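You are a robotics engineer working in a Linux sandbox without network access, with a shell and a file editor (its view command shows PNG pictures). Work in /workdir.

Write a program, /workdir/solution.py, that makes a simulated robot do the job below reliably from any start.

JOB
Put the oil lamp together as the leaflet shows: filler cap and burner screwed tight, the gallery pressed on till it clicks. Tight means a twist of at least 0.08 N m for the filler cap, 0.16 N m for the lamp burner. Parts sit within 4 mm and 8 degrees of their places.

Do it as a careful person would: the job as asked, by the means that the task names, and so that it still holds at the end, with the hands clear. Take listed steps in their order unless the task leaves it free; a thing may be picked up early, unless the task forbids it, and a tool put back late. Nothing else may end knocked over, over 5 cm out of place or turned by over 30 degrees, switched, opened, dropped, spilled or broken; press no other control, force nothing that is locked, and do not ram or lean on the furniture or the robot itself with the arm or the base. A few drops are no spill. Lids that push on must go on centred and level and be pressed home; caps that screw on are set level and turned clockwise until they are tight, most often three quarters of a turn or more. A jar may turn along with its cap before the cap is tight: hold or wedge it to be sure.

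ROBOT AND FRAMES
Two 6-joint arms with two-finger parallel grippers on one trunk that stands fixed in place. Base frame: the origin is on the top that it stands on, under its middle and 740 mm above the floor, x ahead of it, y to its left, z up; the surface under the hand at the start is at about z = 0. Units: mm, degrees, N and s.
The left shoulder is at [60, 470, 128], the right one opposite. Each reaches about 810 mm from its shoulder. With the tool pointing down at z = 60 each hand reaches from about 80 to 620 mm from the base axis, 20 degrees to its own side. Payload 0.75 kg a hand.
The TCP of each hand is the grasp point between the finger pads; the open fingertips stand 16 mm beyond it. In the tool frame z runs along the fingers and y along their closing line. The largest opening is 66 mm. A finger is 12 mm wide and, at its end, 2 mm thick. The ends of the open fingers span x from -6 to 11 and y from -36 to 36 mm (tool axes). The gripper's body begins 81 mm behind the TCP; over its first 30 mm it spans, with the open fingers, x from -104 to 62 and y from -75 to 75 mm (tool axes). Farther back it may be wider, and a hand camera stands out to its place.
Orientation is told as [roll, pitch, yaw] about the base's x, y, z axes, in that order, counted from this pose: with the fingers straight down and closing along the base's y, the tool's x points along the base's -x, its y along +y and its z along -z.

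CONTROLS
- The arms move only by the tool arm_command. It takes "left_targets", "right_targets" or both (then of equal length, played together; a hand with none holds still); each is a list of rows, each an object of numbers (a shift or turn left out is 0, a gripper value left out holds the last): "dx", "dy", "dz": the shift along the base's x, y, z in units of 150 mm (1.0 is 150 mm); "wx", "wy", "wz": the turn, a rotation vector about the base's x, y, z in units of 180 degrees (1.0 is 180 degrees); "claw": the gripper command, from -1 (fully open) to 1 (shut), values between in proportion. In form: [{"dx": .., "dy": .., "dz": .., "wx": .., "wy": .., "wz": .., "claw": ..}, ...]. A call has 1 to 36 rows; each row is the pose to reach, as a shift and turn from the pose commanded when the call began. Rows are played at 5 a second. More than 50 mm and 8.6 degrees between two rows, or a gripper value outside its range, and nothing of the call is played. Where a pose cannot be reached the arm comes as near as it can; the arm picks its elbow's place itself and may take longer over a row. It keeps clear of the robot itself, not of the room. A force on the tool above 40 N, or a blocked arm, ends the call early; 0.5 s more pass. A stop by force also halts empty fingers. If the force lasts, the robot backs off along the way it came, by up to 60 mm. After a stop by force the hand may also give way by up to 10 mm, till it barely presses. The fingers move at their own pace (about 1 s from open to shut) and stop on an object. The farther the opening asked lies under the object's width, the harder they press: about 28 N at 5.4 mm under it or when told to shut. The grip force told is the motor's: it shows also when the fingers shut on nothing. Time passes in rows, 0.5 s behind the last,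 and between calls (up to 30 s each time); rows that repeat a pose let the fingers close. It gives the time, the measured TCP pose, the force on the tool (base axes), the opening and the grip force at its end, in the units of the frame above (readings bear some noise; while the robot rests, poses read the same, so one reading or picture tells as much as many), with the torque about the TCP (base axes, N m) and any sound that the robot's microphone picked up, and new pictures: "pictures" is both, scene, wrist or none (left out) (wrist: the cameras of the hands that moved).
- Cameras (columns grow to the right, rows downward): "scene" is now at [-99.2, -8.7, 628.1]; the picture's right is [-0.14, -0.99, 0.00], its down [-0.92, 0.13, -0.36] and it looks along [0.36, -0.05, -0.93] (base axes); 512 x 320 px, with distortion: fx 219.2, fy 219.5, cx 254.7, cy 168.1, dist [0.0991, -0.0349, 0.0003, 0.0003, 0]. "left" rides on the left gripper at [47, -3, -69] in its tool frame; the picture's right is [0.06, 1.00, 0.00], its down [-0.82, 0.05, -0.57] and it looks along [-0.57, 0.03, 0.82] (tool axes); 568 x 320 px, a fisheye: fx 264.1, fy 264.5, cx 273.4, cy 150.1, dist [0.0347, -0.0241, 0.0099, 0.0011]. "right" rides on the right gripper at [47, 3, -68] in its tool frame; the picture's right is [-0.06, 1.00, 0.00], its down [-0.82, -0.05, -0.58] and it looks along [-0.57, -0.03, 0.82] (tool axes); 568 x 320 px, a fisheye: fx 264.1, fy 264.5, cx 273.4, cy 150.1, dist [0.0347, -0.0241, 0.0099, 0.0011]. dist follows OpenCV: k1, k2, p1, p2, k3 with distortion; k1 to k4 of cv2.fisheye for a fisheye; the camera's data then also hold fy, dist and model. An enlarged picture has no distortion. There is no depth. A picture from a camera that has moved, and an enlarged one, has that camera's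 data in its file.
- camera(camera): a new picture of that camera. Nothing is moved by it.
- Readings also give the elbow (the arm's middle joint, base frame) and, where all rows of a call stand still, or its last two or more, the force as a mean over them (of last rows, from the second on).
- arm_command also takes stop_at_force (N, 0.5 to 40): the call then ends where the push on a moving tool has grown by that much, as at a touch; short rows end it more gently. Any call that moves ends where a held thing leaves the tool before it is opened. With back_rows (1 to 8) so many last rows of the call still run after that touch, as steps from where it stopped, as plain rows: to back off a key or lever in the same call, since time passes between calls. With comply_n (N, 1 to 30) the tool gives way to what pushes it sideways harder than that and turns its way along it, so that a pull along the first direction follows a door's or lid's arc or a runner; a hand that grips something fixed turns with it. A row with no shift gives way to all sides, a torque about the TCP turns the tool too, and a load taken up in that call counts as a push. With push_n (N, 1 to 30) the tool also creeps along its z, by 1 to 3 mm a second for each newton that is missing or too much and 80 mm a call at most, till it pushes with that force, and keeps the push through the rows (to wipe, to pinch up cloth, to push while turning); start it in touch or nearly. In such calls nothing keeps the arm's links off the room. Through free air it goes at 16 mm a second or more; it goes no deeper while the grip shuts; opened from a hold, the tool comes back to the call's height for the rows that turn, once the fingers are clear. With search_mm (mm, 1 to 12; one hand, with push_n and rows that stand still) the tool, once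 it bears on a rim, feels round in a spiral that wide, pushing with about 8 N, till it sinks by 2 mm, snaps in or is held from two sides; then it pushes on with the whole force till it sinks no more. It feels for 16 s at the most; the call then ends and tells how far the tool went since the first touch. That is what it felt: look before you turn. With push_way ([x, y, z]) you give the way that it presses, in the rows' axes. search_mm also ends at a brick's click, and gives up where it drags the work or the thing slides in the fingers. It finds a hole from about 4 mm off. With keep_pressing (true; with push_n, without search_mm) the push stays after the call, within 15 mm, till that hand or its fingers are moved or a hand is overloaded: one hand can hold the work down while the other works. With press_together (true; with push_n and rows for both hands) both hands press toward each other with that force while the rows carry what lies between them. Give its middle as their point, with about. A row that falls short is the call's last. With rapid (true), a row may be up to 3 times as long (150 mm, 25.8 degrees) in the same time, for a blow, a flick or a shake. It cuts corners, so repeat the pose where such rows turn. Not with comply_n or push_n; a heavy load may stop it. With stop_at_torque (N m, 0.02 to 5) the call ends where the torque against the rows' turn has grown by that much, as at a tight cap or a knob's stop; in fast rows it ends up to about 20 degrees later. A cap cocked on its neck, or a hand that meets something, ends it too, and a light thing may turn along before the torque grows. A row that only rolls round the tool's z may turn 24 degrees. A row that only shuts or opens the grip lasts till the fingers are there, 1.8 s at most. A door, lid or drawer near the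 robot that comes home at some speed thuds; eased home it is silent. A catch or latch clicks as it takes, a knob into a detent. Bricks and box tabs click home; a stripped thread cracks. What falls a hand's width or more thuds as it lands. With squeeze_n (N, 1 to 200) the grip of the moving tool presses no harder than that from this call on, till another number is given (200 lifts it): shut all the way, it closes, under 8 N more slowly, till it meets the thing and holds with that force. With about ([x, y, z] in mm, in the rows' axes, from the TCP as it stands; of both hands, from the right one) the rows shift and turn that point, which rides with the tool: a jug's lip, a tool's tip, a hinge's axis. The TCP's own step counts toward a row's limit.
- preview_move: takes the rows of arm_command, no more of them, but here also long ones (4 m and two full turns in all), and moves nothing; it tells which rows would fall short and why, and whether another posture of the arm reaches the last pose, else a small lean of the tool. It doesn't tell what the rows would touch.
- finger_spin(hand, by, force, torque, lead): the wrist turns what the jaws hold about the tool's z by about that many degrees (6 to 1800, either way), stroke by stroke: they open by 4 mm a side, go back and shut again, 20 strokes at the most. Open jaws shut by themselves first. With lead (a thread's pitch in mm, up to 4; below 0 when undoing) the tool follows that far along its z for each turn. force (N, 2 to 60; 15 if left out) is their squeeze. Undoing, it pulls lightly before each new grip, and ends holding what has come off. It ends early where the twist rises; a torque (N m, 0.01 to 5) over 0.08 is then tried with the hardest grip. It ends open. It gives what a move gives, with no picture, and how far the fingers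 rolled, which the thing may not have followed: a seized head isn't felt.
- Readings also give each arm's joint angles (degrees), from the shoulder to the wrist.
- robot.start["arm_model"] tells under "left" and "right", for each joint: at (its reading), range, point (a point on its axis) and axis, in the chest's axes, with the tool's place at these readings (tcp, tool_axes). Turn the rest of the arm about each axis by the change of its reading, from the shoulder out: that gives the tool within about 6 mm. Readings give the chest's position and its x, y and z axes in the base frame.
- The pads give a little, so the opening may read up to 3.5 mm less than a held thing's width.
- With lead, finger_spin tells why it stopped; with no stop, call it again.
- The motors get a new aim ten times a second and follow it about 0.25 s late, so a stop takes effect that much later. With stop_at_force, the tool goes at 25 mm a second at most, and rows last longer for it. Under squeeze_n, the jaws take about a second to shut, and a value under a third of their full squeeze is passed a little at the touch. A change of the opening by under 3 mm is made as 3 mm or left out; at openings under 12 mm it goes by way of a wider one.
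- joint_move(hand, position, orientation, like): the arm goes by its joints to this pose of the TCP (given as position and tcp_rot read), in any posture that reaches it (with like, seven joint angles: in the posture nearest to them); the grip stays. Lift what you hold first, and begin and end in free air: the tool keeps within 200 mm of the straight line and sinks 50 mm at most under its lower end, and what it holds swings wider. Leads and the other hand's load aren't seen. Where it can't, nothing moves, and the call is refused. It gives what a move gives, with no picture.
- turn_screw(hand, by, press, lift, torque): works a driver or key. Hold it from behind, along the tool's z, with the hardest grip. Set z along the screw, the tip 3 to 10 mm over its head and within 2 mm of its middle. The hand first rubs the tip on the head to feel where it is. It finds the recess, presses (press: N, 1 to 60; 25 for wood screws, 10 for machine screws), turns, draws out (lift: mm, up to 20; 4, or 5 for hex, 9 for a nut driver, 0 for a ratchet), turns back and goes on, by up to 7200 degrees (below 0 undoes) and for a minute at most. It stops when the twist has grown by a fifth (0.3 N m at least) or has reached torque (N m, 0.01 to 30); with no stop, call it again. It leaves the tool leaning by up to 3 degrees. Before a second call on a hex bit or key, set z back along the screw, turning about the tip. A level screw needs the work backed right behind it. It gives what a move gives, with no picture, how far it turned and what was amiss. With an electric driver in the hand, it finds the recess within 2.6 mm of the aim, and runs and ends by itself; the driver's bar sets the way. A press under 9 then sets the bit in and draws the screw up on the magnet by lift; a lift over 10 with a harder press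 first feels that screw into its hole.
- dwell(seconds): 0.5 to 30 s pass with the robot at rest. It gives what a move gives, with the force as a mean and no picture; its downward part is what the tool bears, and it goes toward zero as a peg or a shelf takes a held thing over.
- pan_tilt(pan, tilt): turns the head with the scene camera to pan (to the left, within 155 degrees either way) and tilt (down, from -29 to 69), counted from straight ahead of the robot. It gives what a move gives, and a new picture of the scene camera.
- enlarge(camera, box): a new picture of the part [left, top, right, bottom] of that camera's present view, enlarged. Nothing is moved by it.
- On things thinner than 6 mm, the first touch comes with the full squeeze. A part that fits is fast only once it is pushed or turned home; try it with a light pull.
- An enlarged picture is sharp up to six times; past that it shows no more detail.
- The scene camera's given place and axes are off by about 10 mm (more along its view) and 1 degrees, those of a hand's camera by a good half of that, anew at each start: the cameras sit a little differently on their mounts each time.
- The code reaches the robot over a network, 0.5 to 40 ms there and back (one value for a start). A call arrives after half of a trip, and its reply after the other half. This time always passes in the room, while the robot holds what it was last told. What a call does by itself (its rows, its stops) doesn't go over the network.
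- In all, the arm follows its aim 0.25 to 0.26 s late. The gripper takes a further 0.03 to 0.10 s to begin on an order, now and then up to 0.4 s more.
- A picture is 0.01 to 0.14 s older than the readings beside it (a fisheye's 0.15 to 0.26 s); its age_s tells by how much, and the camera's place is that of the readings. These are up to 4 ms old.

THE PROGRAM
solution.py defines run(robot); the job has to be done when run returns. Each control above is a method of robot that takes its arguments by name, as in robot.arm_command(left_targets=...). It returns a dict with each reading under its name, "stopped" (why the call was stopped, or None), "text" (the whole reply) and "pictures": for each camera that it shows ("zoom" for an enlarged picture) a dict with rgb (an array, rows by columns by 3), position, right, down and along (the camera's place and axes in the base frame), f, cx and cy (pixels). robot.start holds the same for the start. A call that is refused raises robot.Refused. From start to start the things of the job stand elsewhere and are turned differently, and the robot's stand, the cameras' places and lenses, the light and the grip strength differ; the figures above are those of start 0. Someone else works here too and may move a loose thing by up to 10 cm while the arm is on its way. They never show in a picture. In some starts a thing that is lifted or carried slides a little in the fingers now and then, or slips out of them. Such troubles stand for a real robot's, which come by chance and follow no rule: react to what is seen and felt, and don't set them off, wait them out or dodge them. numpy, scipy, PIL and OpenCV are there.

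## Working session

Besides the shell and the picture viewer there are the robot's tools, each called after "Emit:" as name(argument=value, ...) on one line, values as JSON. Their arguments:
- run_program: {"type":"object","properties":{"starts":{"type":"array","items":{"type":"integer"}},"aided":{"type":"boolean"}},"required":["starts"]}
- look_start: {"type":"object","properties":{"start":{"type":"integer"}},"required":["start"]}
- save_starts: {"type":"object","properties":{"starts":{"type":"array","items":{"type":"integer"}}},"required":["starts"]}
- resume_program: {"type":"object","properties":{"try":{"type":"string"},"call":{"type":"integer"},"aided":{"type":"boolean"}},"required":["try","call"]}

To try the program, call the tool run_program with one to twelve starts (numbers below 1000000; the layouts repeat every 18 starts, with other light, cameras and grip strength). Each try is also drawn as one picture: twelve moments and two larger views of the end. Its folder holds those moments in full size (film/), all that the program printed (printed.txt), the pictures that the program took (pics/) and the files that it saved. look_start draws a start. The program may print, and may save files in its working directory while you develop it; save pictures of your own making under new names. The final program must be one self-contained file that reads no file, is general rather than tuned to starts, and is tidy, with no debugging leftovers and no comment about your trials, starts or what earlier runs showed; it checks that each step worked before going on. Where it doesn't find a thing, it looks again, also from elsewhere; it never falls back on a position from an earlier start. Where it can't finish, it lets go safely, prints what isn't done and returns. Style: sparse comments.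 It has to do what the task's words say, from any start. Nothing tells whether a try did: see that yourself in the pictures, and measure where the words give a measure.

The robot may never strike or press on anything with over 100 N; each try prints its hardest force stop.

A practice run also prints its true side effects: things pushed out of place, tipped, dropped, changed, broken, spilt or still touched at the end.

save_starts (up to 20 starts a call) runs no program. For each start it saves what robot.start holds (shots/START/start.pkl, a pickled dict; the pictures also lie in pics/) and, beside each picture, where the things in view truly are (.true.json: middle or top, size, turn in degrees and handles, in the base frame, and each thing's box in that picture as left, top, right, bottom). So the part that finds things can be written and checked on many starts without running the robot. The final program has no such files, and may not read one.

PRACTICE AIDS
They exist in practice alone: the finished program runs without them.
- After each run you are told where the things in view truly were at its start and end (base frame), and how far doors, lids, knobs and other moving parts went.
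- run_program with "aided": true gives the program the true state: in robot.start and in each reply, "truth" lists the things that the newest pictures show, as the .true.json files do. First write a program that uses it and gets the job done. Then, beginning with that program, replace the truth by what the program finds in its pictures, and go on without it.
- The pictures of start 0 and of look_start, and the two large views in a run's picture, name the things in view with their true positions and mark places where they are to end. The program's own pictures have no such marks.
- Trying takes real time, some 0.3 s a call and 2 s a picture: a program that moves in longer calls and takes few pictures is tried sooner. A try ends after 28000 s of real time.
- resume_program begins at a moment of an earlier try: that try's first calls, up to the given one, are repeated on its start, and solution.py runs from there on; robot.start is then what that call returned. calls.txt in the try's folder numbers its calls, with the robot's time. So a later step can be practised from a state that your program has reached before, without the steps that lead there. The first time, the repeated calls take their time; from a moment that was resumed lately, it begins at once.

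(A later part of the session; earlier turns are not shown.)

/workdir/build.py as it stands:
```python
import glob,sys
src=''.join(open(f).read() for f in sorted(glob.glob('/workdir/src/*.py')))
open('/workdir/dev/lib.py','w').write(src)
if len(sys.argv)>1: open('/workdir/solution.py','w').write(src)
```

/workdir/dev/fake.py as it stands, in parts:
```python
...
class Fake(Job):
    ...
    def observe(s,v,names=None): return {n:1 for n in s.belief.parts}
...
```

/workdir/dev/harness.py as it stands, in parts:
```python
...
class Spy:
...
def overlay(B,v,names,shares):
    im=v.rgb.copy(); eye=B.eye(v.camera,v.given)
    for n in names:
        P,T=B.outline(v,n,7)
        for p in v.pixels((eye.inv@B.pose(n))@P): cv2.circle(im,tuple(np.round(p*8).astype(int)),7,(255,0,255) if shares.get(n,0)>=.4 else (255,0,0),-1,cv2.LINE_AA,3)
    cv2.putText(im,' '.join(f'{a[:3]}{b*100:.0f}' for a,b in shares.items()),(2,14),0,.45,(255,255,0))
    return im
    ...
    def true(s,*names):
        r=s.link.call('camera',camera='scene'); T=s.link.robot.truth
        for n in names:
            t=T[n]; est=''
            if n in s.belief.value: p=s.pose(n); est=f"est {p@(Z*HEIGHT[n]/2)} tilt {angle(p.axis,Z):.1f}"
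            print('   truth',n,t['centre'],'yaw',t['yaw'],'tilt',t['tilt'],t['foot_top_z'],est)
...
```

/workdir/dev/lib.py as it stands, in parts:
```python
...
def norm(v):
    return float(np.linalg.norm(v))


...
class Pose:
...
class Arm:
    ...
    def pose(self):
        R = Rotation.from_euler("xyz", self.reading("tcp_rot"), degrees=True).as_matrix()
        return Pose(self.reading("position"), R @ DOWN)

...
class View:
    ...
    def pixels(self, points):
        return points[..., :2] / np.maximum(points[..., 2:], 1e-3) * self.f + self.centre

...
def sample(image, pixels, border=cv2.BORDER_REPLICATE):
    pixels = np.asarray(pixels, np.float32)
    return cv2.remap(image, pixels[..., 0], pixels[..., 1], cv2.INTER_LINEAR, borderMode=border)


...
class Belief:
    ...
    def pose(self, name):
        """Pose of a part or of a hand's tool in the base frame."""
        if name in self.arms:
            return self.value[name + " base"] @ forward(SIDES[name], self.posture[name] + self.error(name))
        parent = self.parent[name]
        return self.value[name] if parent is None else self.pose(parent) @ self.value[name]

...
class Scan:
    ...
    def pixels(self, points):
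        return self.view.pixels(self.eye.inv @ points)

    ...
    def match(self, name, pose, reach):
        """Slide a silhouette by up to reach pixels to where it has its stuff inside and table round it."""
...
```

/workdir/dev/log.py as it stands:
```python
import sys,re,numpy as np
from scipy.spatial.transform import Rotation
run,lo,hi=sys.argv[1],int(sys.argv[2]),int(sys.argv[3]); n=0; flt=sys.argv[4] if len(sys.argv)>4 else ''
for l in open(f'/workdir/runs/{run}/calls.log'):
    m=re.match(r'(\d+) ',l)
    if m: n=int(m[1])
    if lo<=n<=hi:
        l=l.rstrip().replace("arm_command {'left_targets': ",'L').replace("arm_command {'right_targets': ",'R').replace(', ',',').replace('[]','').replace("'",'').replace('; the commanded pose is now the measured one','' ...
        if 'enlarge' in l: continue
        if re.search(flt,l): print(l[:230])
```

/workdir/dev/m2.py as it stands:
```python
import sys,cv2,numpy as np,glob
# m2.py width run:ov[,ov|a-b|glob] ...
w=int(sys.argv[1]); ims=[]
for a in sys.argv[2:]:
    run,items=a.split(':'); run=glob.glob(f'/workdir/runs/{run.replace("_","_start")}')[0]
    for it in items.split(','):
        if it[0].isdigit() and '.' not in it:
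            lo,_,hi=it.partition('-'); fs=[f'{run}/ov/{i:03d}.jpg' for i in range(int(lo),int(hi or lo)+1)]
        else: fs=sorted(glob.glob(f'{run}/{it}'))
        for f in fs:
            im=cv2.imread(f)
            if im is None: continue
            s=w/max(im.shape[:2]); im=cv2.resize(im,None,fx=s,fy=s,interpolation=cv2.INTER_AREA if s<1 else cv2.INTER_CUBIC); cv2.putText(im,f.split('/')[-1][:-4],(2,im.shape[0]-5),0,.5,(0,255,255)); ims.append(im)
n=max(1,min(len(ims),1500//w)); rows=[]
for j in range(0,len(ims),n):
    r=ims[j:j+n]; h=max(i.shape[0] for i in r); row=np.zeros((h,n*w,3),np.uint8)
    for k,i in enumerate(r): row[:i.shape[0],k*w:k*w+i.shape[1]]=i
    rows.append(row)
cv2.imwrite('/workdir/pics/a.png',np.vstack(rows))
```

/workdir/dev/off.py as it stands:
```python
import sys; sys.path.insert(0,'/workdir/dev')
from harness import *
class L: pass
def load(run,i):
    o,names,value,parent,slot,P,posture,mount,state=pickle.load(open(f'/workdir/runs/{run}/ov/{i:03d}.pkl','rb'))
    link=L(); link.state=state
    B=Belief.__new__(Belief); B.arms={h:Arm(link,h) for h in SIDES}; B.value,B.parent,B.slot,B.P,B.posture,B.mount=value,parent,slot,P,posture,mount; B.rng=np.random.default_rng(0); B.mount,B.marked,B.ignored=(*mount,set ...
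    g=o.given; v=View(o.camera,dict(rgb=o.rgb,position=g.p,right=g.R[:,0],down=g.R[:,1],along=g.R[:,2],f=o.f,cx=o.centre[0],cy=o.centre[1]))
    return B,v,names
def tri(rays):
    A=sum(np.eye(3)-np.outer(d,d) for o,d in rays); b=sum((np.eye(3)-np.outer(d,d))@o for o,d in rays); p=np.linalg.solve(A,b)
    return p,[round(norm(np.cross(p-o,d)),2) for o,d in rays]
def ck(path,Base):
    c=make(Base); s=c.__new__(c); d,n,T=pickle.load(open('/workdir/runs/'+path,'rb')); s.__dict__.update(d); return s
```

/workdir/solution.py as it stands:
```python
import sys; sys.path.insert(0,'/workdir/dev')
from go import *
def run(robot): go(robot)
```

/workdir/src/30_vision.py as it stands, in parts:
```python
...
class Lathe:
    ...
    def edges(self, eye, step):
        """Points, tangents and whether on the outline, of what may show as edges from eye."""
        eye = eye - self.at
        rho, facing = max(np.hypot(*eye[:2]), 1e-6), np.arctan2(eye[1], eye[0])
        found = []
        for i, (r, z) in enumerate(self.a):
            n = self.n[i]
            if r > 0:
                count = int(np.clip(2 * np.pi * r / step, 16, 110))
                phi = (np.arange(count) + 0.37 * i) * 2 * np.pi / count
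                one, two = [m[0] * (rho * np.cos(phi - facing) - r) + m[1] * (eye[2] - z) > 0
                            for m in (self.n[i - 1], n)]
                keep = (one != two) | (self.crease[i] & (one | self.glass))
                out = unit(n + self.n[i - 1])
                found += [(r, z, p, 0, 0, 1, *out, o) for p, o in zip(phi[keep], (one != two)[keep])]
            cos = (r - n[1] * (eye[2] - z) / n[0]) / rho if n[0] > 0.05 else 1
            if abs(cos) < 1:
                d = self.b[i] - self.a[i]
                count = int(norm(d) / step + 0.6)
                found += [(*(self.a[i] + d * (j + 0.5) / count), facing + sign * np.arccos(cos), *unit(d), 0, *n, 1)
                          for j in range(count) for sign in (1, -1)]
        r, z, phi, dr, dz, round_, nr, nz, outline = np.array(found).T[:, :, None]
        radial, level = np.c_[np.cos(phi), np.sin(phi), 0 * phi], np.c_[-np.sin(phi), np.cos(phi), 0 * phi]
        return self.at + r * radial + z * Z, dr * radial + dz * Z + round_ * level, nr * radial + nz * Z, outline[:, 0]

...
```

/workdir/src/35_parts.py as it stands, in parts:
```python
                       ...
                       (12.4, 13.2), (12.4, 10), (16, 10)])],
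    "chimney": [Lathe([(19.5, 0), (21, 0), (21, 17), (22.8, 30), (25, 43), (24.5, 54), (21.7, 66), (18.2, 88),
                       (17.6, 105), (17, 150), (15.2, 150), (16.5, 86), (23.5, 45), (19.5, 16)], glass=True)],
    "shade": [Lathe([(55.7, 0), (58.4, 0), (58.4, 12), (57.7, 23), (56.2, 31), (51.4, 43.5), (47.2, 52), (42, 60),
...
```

View /workdir/pics/a.png

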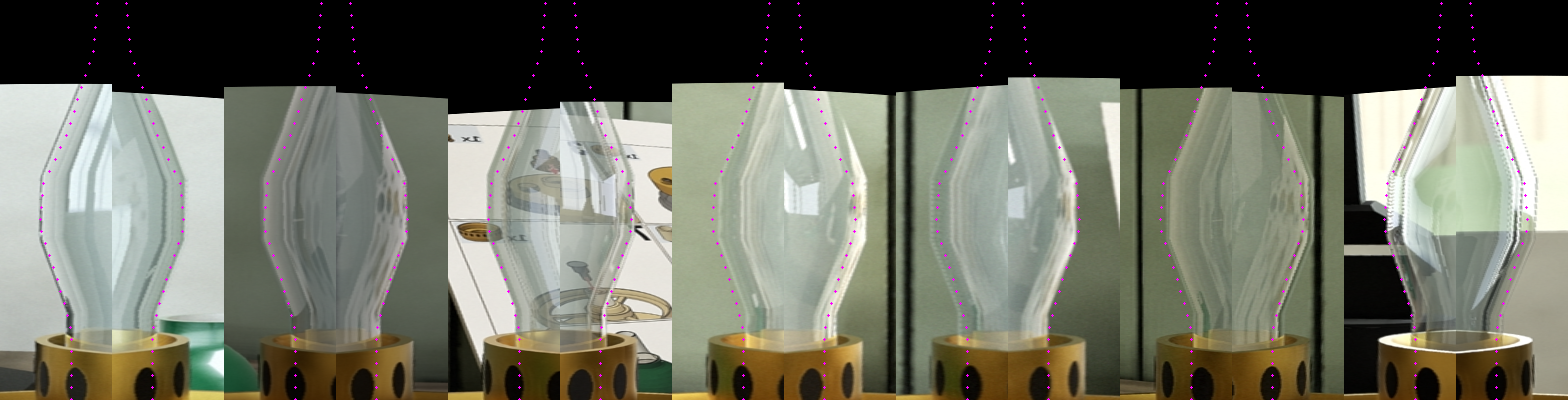

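```bash
cd /workdir && cat > dev/c2.py <<'E'
from off import *
zs=np.arange(16,78,4.); print(zs)
out=[]
for s,i in ((36,150),(39,139),(41,169),(42,177),(43,143)):
    B,v,names=load(f'042_start{s}',i)
    B.observe(v,[n for n in names if n!='chimney']); g=B.pose('gallery')@Pose((0,0,13.2)); e=B.eye(v.camera,v.given); loc=g.inv@e.p
    rs=np.arange(16,29,.05); Rr,Zz=np.meshgrid(rs,zs); w=[]
    for sg in (1,-1):
        ph=np.arctan2(loc[1],loc[0])+sg*np.arccos(Rr/np.hypot(*loc[:2]))
        P=np.dstack([Rr*np.cos(ph),Rr*np.sin(ph),Zz]); u=v.pixels(e.inv@(g@P)); im=sample(v.layers,u)
        gr=np.linalg.norm(im[:,6:]-im[:,:-6],axis=2); r=[]
        for row,z in zip(gr,zs):
            a=SHAPES['chimney'][0].a[1:10]; m=np.interp(z,a[:,1],a[:,0])
            pk=[k for k in range(1,len(row)-1) if row[k]>3.5 and row[k]>=row[k-1] and row[k]>row[k+1] and rs[k+3]<m+2.6]
            r.append(rs[pk[-1]+3] if pk else np.nan)
        w.append(r)
    out.append(np.mean(w,0)); print(out[-1])
print(np.nanmedian(out,0).round(2).tolist())
E
cd dev && python3 c2.py; grep -h "chimney" ../shots/0/pics/*scene*.true.json | head -3; python3 - <<'E'
import json,glob
for f in glob.glob('/workdir/shots/0/pics/*scene*true.json'):
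    d=json.load(open(f)); 
    for t in (d if isinstance(d,list) else d.get('things',d)): print(t.get('name'),t.get('size'))
E
```

```text
[16. 20. 24. 28. 32. 36. 40. 44. 48. 52. 56. 60. 64. 68. 72. 76.]
[22.9 22.  21.9 22.7 23.5 24.3 25.  25.  25.  25.1 24.9 24.1 23.4 22.5 21.7 20.9]
[23.  21.7 22.  22.7 23.4 24.2 24.9 24.9 25.  25.1 24.7 23.9 23.1 22.4 21.7 21. ]
[23.3 22.4 22.6 22.9 23.7 24.5 25.2 25.2 25.7 25.2 25.1 24.3 23.3 22.5 21.4 20.5]
[23.2 21.6 23.5 22.8 23.6 24.5 25.2 25.2 25.1 25.1 25.  24.2 23.1 22.4 21.6 21. ]
[23.  21.8 22.2 22.9 23.7 24.9 25.6 27.1 27.1 25.6 25.1 24.  23.4 22.7 21.7 21. ]
[22.98, 21.75, 22.15, 22.8, 23.6, 24.45, 25.15, 25.15, 25.1, 25.1, 24.95, 24.13, 23.25, 22.48, 21.68, 20.95]
{"time_s": 0.0, "things": [{"name": "iron lamp stand", "centre": [244.0, -6.0, 13.0], "size": [160.0, 160.0, 26.0], "yaw": -98.0, "tilt": 0, "foot_top_z": [0.0, 26.0], "box": [211, 120, 260, 166]}, {"name": "brass lamp font", "centre": [114.0, 200.0, 30.0], "size": [132.0, 132.0, 60.0], "yaw": -25.0, "tilt": 0, "foot_top_z": [0.0, 60.0], "box": [140, 165, 193, 213]}, {"name": "shade ring", "centre": [308.0, 244.0, 6.0], "size": [126.0, 126.0, 12.0], "yaw": -100.0, "tilt": 0, "foot_top_z": [0.0, 12.0], "box": [133, 116, 176, 153]}, {"name": "round wick", "centre": [99.0, -141.0, 13.0], "size": [22.0, 21.0, 26.0], "yaw": -26.0, "tilt": 0, "foot_top_z": [0.0, 26.0], "box": [281, 174, 290, 184]}, {"name": "flame spreader", "centre": [379.0, -199.0, 16.0], "size": [19.0, 19.0, 32.0], "yaw": 174.0, "tilt": 0, "foot_top_z": [0.0, 33.0], "box": [285, 94, 291, 103]}, {"name": "glass chimney", "centre": [92.0, -231.0, 75.0], "size": [50.0, 48.0, 150.0], "yaw": -21.0, "tilt": 0, "foot_top_z": [0.0, 150.0], "box": [308, 151, 339, 185]}, {"name": "green lamp shade", "centre":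 [352.0, -330.0, 44.0], "size": [117.0, 117.0, 88.0], "yaw": 121.0, "tilt": 0, "foot_top_z": [0.0, 88.0], "box": [308, 77, 345, 119]}, {"name": "filler cap", "centre": [367.0, -88.0, 8.0], "size": [25.0, 25.0, 15.0], "yaw": 21.0, "tilt": 0, "foot_top_z": [0.0, 15.0], "box": [251, 104, 259, 112]}, {"name": "lamp burner", "centre": [235.0, -176.0, 14.0], "size": [44.0, 58.0, 68.0], "yaw": 160.0, "tilt": 109, "foot_top_z": [-28.0, 56.0], "box": [277, 126, 299, 144]}, {"name": "chimney gallery", "centre": [212.0, -393.0, 14.0], "size": [52.0, 52.0, 28.0], "yaw": -97.0, "tilt": 0, "foot_top_z": [0.0, 28.0], "box": [348, 126, 368, 143]}, {"name": "drilled block", "centre": [383.0, 80.0, 10.0], "size": [40.0, 40.0, 20.0], "yaw": -90.0, "tilt": 0, "foot_top_z": [0.0, 20.0], "box": [198, 102, 212, 116]}, {"name": "oil lamp leaflet", "centre": [554.0, 183.0, 133.0], "size": [420.0, 193.0, 265.0], "yaw": -94.0, "tilt": 0, "foot_top_z": [0.0, 265.0], "box": [61, -5, 233, 99]}]}
iron lamp stand [160.0, 160.0, 26.0]
brass lamp font [132.0, 132.0, 60.0]
shade ring [126.0, 126.0, 12.0]
round wick [22.0, 21.0, 26.0]
flame spreader [19.0, 19.0, 32.0]
glass chimney [50.0, 48.0, 150.0]
green lamp shade [117.0, 117.0, 88.0]
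filler cap [25.0, 25.0, 15.0]
lamp burner [44.0, 58.0, 68.0]
chimney gallery [52.0, 52.0, 28.0]
drilled block [40.0, 40.0, 20.0]
oil lamp leaflet [420.0, 193.0, 265.0]
```

```bash
cd /workdir && python3 dev/log.py 042_start55 1 250 'ov|pan|#' | cut -c1-110; python3 dev/log.py 042_start55 120 182 | cut -c1-110 | grep -v ov
```

```text
3 pan_tilt {pan: 0.0,tilt: 69.0} 
   ov1 scene f640 sta97 sha86
   ov2 scene f640 sta97 fon95 cap100 bur90 rin94 wic84 spr84 gal85 sha86
   ov3 left f355 lef99
   ov4 left f267 sta96 cap90 bur91 wic85 spr88 gal69 sha76
   ov5 left f267 sta96 fon86 cap88 rin98
   ov6 left f267 sta89 fon85 cap95 bur73 rin98 wic76 spr84 gal91 sha77
   ov7 left f267 sta94 cap98 bur76 rin68 wic79 spr100 gal93 sha76
   ov8 left f267 sta91 fon87 cap94 rin83 spr55
   ov9 right f355 rig99
   ov10 right f267 sta91 cap93 bur69 wic73 spr97 gal79 sha74
   ov11 right f267 sta89 cap86 bur84 rin65 wic67 spr87 sha75
   ov12 right f267 sta86 cap97 bur73 rin78 wic85 spr100 gal97 sha76
   ov13 right f267 sta73 fon69 cap87 rin76 wic69 spr82 gal58 sha65
   ov14 right f267 sta89 cap87 bur70 wic71 spr80 gal71 sha65
59 pan_tilt {pan: 0.0,tilt: 69.0} 
   ov15 scene f640 sta96 fon95 cap99 bur91 rin93 wic88 spr85 gal86 chi61 sha86
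   ov16 scene f1454 chi39
69 pan_tilt {pan: 0.0,tilt: 69.0} 
   ov17 right f395 chi36
103 pan_tilt {pan: 0.0,tilt: 69.0} 
   ov18 scene f640 sta96 fon96 cap99 bur89 rin93 wic89 spr86 gal85 chi61 sha84
# mount font
   ov19 scene f1456 chi41
113 pan_tilt {pan: 0.0,tilt: 69.0} 
   ov20 scene f640 sta96 fon95 cap99 bur90 rin94 wic92 spr86 gal83 chi61 sha85
   ov21 scene f1061 fon87
# grasp font
   ov22 scene f1456 chi38
126 pan_tilt {pan: 0.0,tilt: 69.0} 
   ov23 right f392 chi31
160 pan_tilt {pan: 0.0,tilt: 69.0} 
167 pan_tilt {pan: 60.0,tilt: 69.0} 
174 pan_tilt {pan: 0.0,tilt: 69.0} 
   ov24 scene f640 sta96 fon90 cap100 bur85 rin94 wic86 spr86 chi41 sha98
175 pan_tilt {pan: -60.0,tilt: 69.0} 
182 pan_tilt {pan: 0.0,tilt: 69.0} 
   ov25 scene f640 sta96 cap98 bur88 wic90 spr84 gal85 chi56 sha84
# recover 25 ir/dev/lib.py",line 2116,in attempt |     self.fetch(name) |     ~~~~~~~~~~^^^^^^ |   File "/work
# grasp font
   ov26 scene f1456 chi28
191 pan_tilt {pan: 0.0,tilt: 69.0} 
   ov27 right f389 chi39
225 pan_tilt {pan: 0.0,tilt: 69.0} 
232 pan_tilt {pan: 60.0,tilt: 69.0} 
239 pan_tilt {pan: 0.0,tilt: 69.0} 
   ov28 scene f640 sta97 fon89 cap100 bur86 rin94 wic85 spr84 chi39 sha97
240 pan_tilt {pan: -60.0,tilt: 69.0} 
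247 pan_tilt {pan: 0.0,tilt: 69.0} 
   ov29 scene f640 sta96 cap99 bur90 wic88 spr86 gal84 chi57 sha86
# recover 29 ir/dev/lib.py",line 2116,in attempt |     self.fetch(name) |     ~~~~~~~~~~^^^^^^ |   File "/work
# grasp font
# grasp font
121 L18} 193.7 [-22.4,299.4,119.4] [1.8,-0.7,-88.4] F [0.9,-0.5,4.5] T [0.21,-0.04,0.07] o 65.9 0.0 
125 L15} 197.6 [206.9,465.0,270.9] [2.9,1.2,-1.6] F [0.3,-0.1,-5.8] T [0.05,-0.23,0.05] o 65.9 0.0 
126 pan_tilt {pan: 0.0,tilt: 69.0} 
133 R30} 206.2 [-167.3,-72.0,282.1] [2.6,-0.1,163.6] F [7.1,-14.1,-8.5] T [0.19,0.07,-0.04] o 65.9 0.0 
135 R27} 212.7 [208.1,-455.4,267.8] [0.6,3.2,-1.7] F [6.2,0.1,3.9] T [0.0,-0.21,0.04] o 65.9 0.1 
136 L17} 216.6 [14.3,111.9,248.3] [0.7,17.5,-2.3] F [-0.3,8.8,-5.1] T [-0.16,-0.1,0.03] o 65.9 0.0 
138 L14} 220.4 [205.8,463.0,272.5] [2.4,1.2,-1.7] F [5.1,-1.6,4.9] T [-0.11,-0.15,-0.01] o 65.9 0.0 
139 R18} 224.5 [-60.1,-130.3,267.8] [-2.3,20.4,-17.1] F [1.8,-7.4,-3.7] T [-0.17,-0.1,0.1] o 65.9 0.0 
141 R15} 228.4 [206.6,-454.9,266.4] [0.7,2.8,-1.6] F [6.2,0.9,4.3] T [0.11,-0.2,0.01] o 65.9 0.0 
142 L8} 230.6 [298.2,425.8,273.0] [2.6,0.7,-1.5] F [-5.9,2.4,-4.9] T [-0.01,0.21,-0.02] o 65.9 0.0 
144 L5} 232.5 [206.0,464.2,273.8] [2.6,0.5,-1.6] F [3.8,-2.0,4.6] T [-0.06,-0.16,-0.02] o 65.9 0.1 
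145 R8} 234.6 [298.1,-434.7,275.4] [0.3,3.1,-16.6] F [-5.7,-1.1,-4.3] T [0.03,0.16,-0.01] o 65.9 0.1 
147 R5} 236.4 [206.6,-461.0,268.1] [0.8,2.9,-1.9] F [5.2,0.2,3.7] T [0.03,-0.27,-0.04] o 65.9 0.0 
148 L14} 239.8 [176.4,160.8,261.0] [2.2,19.0,-16.6] F [-4.6,8.9,-6.3] T [-0.17,-0.17,0.02] o 65.9 0.2 
150 L10} 242.7 [207.1,463.1,269.5] [2.7,1.1,-1.4] F [4.7,-0.5,5.1] T [-0.11,-0.22,0.0] o 65.9 0.0 
151 R13} 245.9 [187.7,-168.9,266.8] [-0.8,22.3,13.8] F [-5.0,-8.0,-5.9] T [0.18,-0.19,-0.03] o 65.9 0.1 
153 R10} 248.7 [204.8,-456.6,268.2] [1.0,3.1,-1.6] F [5.9,1.2,4.3] T [0.08,-0.2,-0.02] o 65.9 0.1 
154 L15} 252.2 [412.7,184.0,273.6] [2.0,-1.6,28.6] F [-11.0,10.3,-8.5] T [-0.11,-0.19,-0.03] o 65.9 0.1 
156 L11} 255.1 [208.2,463.6,273.3] [2.7,0.5,-1.5] F [5.9,-1.3,4.8] T [-0.1,-0.2,-0.02] o 65.9 0.1 
157 R14} 258.5 [416.9,-199.6,278.5] [-1.4,2.4,-31.5] F [-10.5,-8.2,-8.5] T [0.17,-0.14,0.02] o 65.9 0.1 
159 R11} 261.4 [209.0,-455.4,267.5] [0.8,2.9,-1.8] F [4.8,0.4,3.7] T [0.07,-0.22,0.0] o 65.9 0.0 
160 pan_tilt {pan: 0.0,tilt: 69.0} 
167 pan_tilt {pan: 60.0,tilt: 69.0} 
174 pan_tilt {pan: 0.0,tilt: 69.0} 
175 pan_tilt {pan: -60.0,tilt: 69.0} 
182 pan_tilt {pan: 0.0,tilt: 69.0} 
```

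```bash
cd /workdir && ls runs/042_start55/pics | sed -n '1,200p' | grep png | tr '\n' ' ' | cut -c1-1500; python3 dev/m2.py 490 042_55:15,16,17,23,24,25
```

```text
000_left.png 000_right.png 000_scene.png 004_scene.png 005_zoom.png 006_zoom.png 007_zoom.png 008_zoom.png 009_zoom.png 010_zoom.png 011_zoom.png 014_zoom.png 016_zoom.png 019_zoom.png 021_zoom.png 024_zoom.png 026_zoom.png 029_zoom.png 031_zoom.png 034_zoom.png 036_zoom.png 039_zoom.png 044_zoom.png 048_zoom.png 052_zoom.png 056_zoom.png 060_zoom.png 064_zoom.png 068_zoom.png 072_zoom.png 074_scene.png 075_zoom.png 076_zoom.png 077_zoom.png 078_zoom.png 079_zoom.png 080_zoom.png 081_zoom.png 082_zoom.png 083_zoom.png 084_scene.png 085_zoom.png 086_zoom.png 087_zoom.png 088_zoom.png 089_zoom.png 090_zoom.png 093_zoom.png 097_zoom.png 101_zoom.png 104_zoom.png 108_zoom.png 111_zoom.png 115_zoom.png 119_zoom.png 122_zoom.png 125_scene.png 126_zoom.png 127_zoom.png 128_zoom.png 129_zoom.png 130_zoom.png 131_zoom.png 132_zoom.png 133_zoom.png 134_zoom.png 135_scene.png 136_zoom.png 137_zoom.png 138_zoom.png 139_zoom.png 140_zoom.png 141_zoom.png 142_zoom.png 144_zoom.png 145_zoom.png 146_zoom.png 149_scene.png 150_zoom.png 151_zoom.png 152_zoom.png 153_zoom.png 154_zoom.png 155_zoom.png 157_zoom.png 161_zoom.png 165_zoom.png 168_zoom.png 171_zoom.png 175_zoom.png 178_zoom.png 182_zoom.png 185_zoom.png 187_scene.png 188_zoom.png 189_zoom.png 190_zoom.png 191_zoom.png 192_zoom.png 193_zoom.png 
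```

View /workdir/pics/a.png

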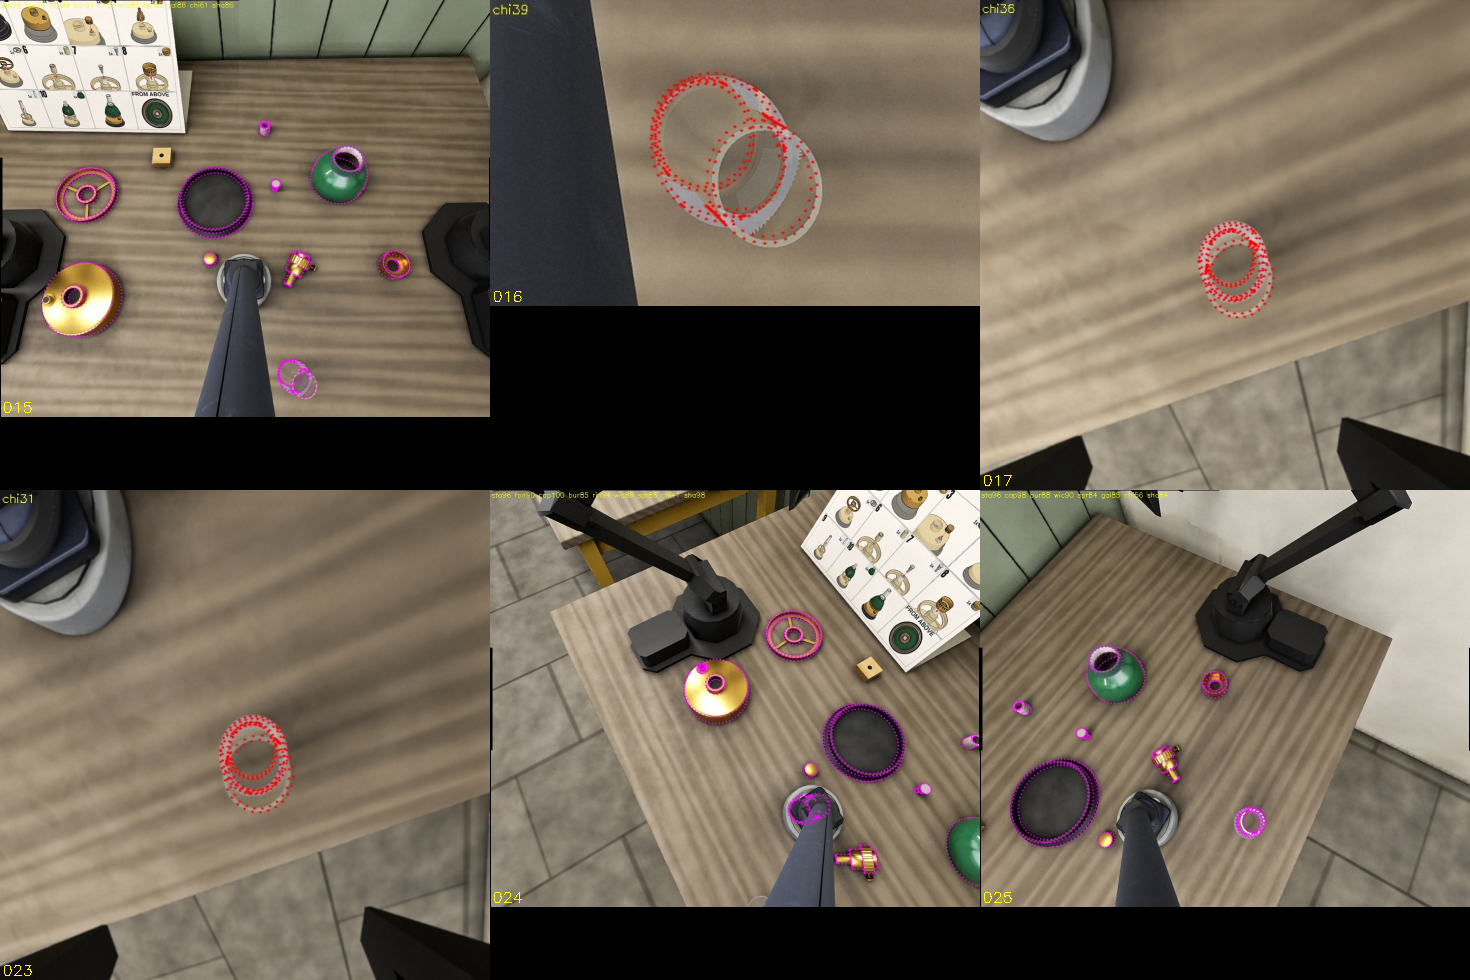

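```bash
cd /workdir && cat > dev/c3.py <<'E'
from off import *
import glob,re
def items(run,pat):
    for l in open(f'/workdir/runs/{run}/calls.log'):
        m=re.match(r'\s+ov(\d+) (\w+) .*chi(\d+)',l)
        if m and pat(int(m[1]),m[2]): yield int(m[1]),m[2],int(m[3])
for run,pat in (('042_start55',lambda i,c:i<30),('042_start36',lambda i,c:i>120),('042_start42',lambda i,c:135<i<162),('042_start44',lambda i,c:i>120 and i<152)):
    r=[]
    for i,c,old in items(run,pat):
        B,v,names=load(run,i); sh=B.observe(v,B.parts if names is None else names); r.append(f'{i}{c[0]}:{old}>{sh.get("chimney",0)*100:.0f}')
        cv2.imwrite(f'/workdir/runs/{run}/ov/{i+500}.jpg',overlay(B,v,['chimney'],sh)[...,::-1])
    print(run,*r)
E
python3 - <<'E'
def sub(f,a,b,n=1):
    s=open(f).read(); assert s.count(a)>=1,(f,a); open(f,'w').write(s.replace(a,b) if n==0 else s.replace(a,b,n))
sub('src/35_parts.py','''[(19.5, 0), (21, 0), (21, 17), (22.8, 30), (25, 43), (24.5, 54), (21.7, 66), (18.2, 88),
                       (17.6, 105), (17, 150), (15.2, 150), (16.5, 86), (23.5, 45), (19.5, 16)]''','''[(19.5, 0), (21.6, 0), (21.6, 22), (25.1, 39.5), (25.1, 55), (17.6, 93), (17.6, 150),
                       (15.5, 150), (15.5, 93), (23, 55), (23, 39.5), (19.5, 22)]''')
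sub('src/30_vision.py','''            if r > 0:
''','''            if r > 0 and not (self.glass and n[0] < 0 and z < self.a[:, 1].max()):
''')
E
grep -n "glass" src/30_vision.py; python3 build.py; cd dev; python3 c3.py
```

```text
8:    def __init__(self, profile, at=(0, 0, 0), glass=False):
14:        self.at, self.glass = np.array(at, float), glass
23:            if r > 0 and not (self.glass and n[0] < 0 and z < self.a[:, 1].max()):
28:                keep = (one != two) | (self.crease[i] & (one | self.glass))
42:        if self.glass:
042_start55 15s:61>65 16s:39>38 17r:36>57 18s:61>66 19s:41>39 20s:61>64 22s:38>41 23r:31>34 24s:41>43 25s:56>66 26s:28>33 27r:39>55 28s:39>36 29s:57>63
042_start36 128r:54>60 129r:52>61 130r:55>63 131r:55>64 134l:70>73 135l:59>55 137l:62>66 138l:46>44 140l:73>69 141l:73>79 144l:69>79 145l:15>67 147l:52>67 148l:45>46 150l:95>99 151r:51>69 152r:56>70 161l:63>71 162r:70>63 163r:67>64 166r:58>64 167r:64>65 170r:80>83 171r:85>83
042_start42 138l:69>70 139l:67>69 140l:69>72 141l:69>73 144r:74>72 145r:71>70 147r:53>60 148r:35>43 150r:49>55 151r:48>57 154r:73>71 155r:71>73 157r:69>75 158r:50>76 160r:61>62 161r:58>49
042_start44 125l:95>96 128l:69>75 129l:70>74 130l:70>79 131l:70>78 134r:80>70 135r:74>76 137r:70>75 138r:44>47 140r:81>79 141r:87>79 144r:89>86 146r:71>62 147r:54>60 149r:86>93 150l:74>76 151l:62>64
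```

```bash
cd /workdir && python3 dev/m2.py 490 042_55:516,523 042_36:628,634,637,638
```

```text
(no output)
```

View /workdir/pics/a.png

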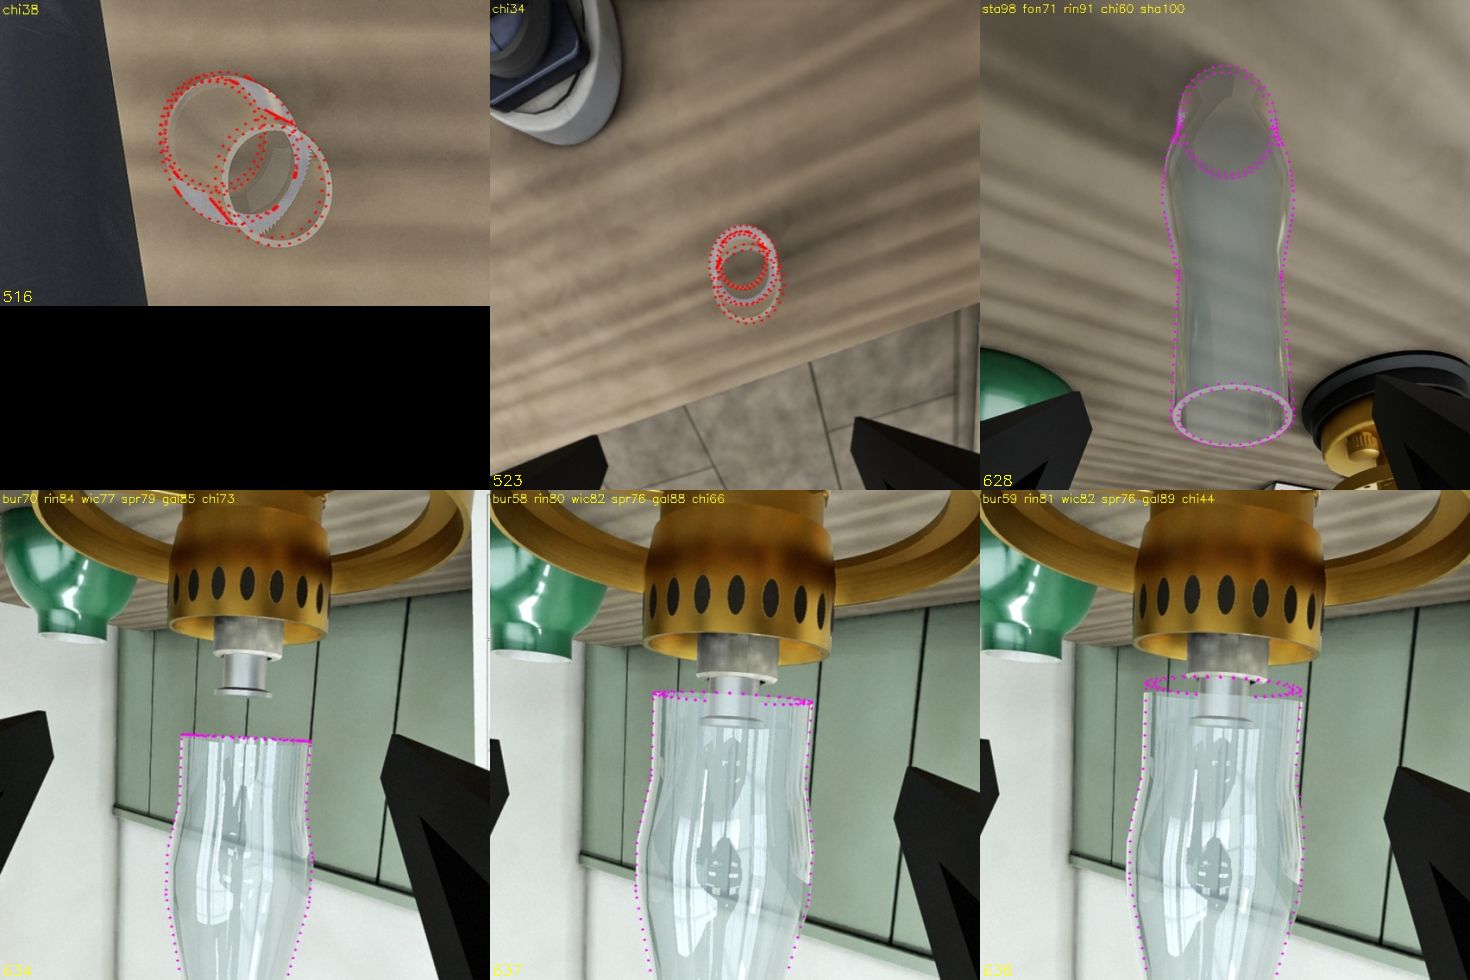

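```bash
cd /workdir && python3 dev/log.py 042_start41 236 290 | cut -c1-150 | grep -v "R1}" | head -60
```

```text
236 R2} 326.2 [327.3,-93.3,78.7] [-1.6,-1.3,-153.2] F [1.6,1.3,0.4] T [-0.12,0.05,0.17] o 23.8 27.8 
237 dwell {seconds: 0.5} [l F-0.1 T-0.01,r F0.2 T0.17]
238 R2} 328.2 [327.2,-93.4,78.6] [-1.5,-1.5,-157.9] F [2.1,2.4,0.7] T [-0.08,0.04,0.22] o 23.5 27.1 
239 dwell {seconds: 0.5} [l F0.0 T0.01,r F0.0 T0.24]
240 R2} 330.1 [327.5,-93.9,78.5] [-1.4,-1.5,-158.1] F [4.8,6.8,0.6] T [-0.22,0.12,-0.03] o 38.6 0.1 
241 R11} 332.9 [328.0,-95.3,132.8] [-1.5,-1.7,-157.9] F [0.8,1.2,-4.9] T [0.16,-0.21,-0.01] o 38.6 0.1 
   ov48 right f1089 sta89 fon83 cap95
# recover 48 Traceback (most recent call last): |   File "/workdir/dev/lib.py",line 2163,in persist |     return step() |   File "/workdir/dev/lib.py"
243 L1} 333.9 [212.0,456.2,275.8] [-2.0,0.5,1.3] F [-1.2,-1.2,-4.1] T [-0.04,-0.18,0.03] o 65.8 0.0 
# grasp cap
246 R19} 339.1 [326.1,-92.8,136.3] [2.4,-1.3,93.5] F [-1.3,-3.4,0.9] T [0.02,0.06,0.0] o 65.5 0.1 
   ov49 right f1104 sta87 fon78 cap93
249 R11} 342.2 [326.0,-94.3,94.7] [2.4,-2.6,93.5] F [-0.3,0.8,3.1] T [-0.25,0.1,0.01] o 38.6 0.0 
   ov50 right f844 sta82 fon81 cap95
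260 R2,squeeze_n: 200} 350.0 [325.5,-93.5,77.9] [1.7,-2.3,93.4] F [-3.1,-3.8,0.1] T [0.29,-0.15,-0.01] o 23.8 27.1 
261 R8} 352.1 [324.5,-94.8,103.1] [2.3,-1.6,93.6] F [1.0,1.5,-7.2] T [0.15,-0.1,-0.03] o 23.8 27.4 
262 R7} 354.1 [327.6,-94.1,115.0] [1.1,-1.1,104.1] F [-4.7,-7.7,-4.6] T [0.16,-0.12,-0.04] o 23.8 27.1 
   ov51 right f782 sta41 fon54 cap84
   ov52 right f782 sta40 fon53 cap85
# joint cap right [ 4.5 38.8  1.2] truth [329.0,-95.0,99.0] t21 [86.0,112.0] est [326.3 -96.3  99.9]
264 L26} 360.6 [266.9,-85.2,99.0] [-2.9,-62.7,5.5] F [-0.3,15.0,1.1] T [-0.08,0.14,-0.22] o 65.8 0.0 
265 R7} 362.6 [330.3,-88.9,109.1] [1.2,-3.0,104.6] F [-0.9,-1.4,4.1] T [-0.2,0.12,0.02] o 23.8 27.2 
   ov53 right f736 sta49 fon47 cap87
# joint cap right [ 2.  33.3  2. ] truth [331.0,-89.0,93.0] t17 [80.0,105.0] est [328.3 -90.5  94.4]
   ov54 left f962 fon17 cap58
   ov55 left f962 fon17 cap91
# joint cap left [ 1.4 32.  17.7] truth [331.0,-89.0,93.0] t17 [80.0,105.0] est [328.5 -89.   92.7]
268 R15} 366.9 [331.6,-95.5,94.6] [1.5,-20.4,104.1] F [1.7,1.5,1.8] T [-0.17,0.12,0.1] o 23.8 27.1 
   ov56 right f732 sta84 fon56 cap87
# joint cap right [ 4.9 17.1  1.1] truth [330.0,-93.0,77.0] t8 [67.0,87.0] est [329.6 -96.2  78.2]
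   ov57 left f1175 fon41 cap90
# joint cap left [ 2.8 16.5  8. ] truth [330.0,-93.0,77.0] t8 [67.0,87.0] est [328.8 -93.5  77.5]
   ov58 right f826 fon86 cap96
# joint cap right [1.6 0.2 1.4] truth [329.0,-91.0,62.0] t0 [54.0,69.0] est [328.2 -91.5  61.2]
   ov59 left f1510 fon59 cap94
# joint cap left [ 0.9 -0.1  0.4] truth [330.0,-91.0,62.0] t0 [54.0,69.0] est [328.1 -91.9  61. ]
285 R2} 377.5 [330.5,-95.2,78.5] [2.5,-24.9,103.9] F [0.5,0.4,-1.7] T [-0.02,0.12,0.03] o 38.6 0.1 
286 L21} 382.4 [213.7,453.2,271.2] [-1.5,1.7,1.4] F [5.0,-0.9,3.1] T [0.03,-0.24,0.05] o 65.8 0.1 
287 R3} 383.5 [331.3,-94.4,80.1] [-16.8,-19.0,152.3] F [-0.1,1.2,-0.8] T [-0.04,-0.05,0.05] o 38.6 0.2 
288 R3} 384.6 [330.9,-94.4,80.7] [-25.2,-2.3,-165.0] F [-3.1,-2.2,-1.9] T [0.04,-0.19,-0.06] o 38.6 0.2 
289 R18} 388.8 [327.4,-91.4,89.7] [-1.4,-1.4,-165.0] F [-0.4,1.4,3.8] T [-0.13,0.19,-0.03] o 38.6 0.0 
   ov60 right f950 sta91 fon91 cap95
# joint cap right [0.2 1.  0.2] truth [330.0,-91.0,62.0] t0 [54.0,69.0] est [328.1 -91.2  62.1]
```

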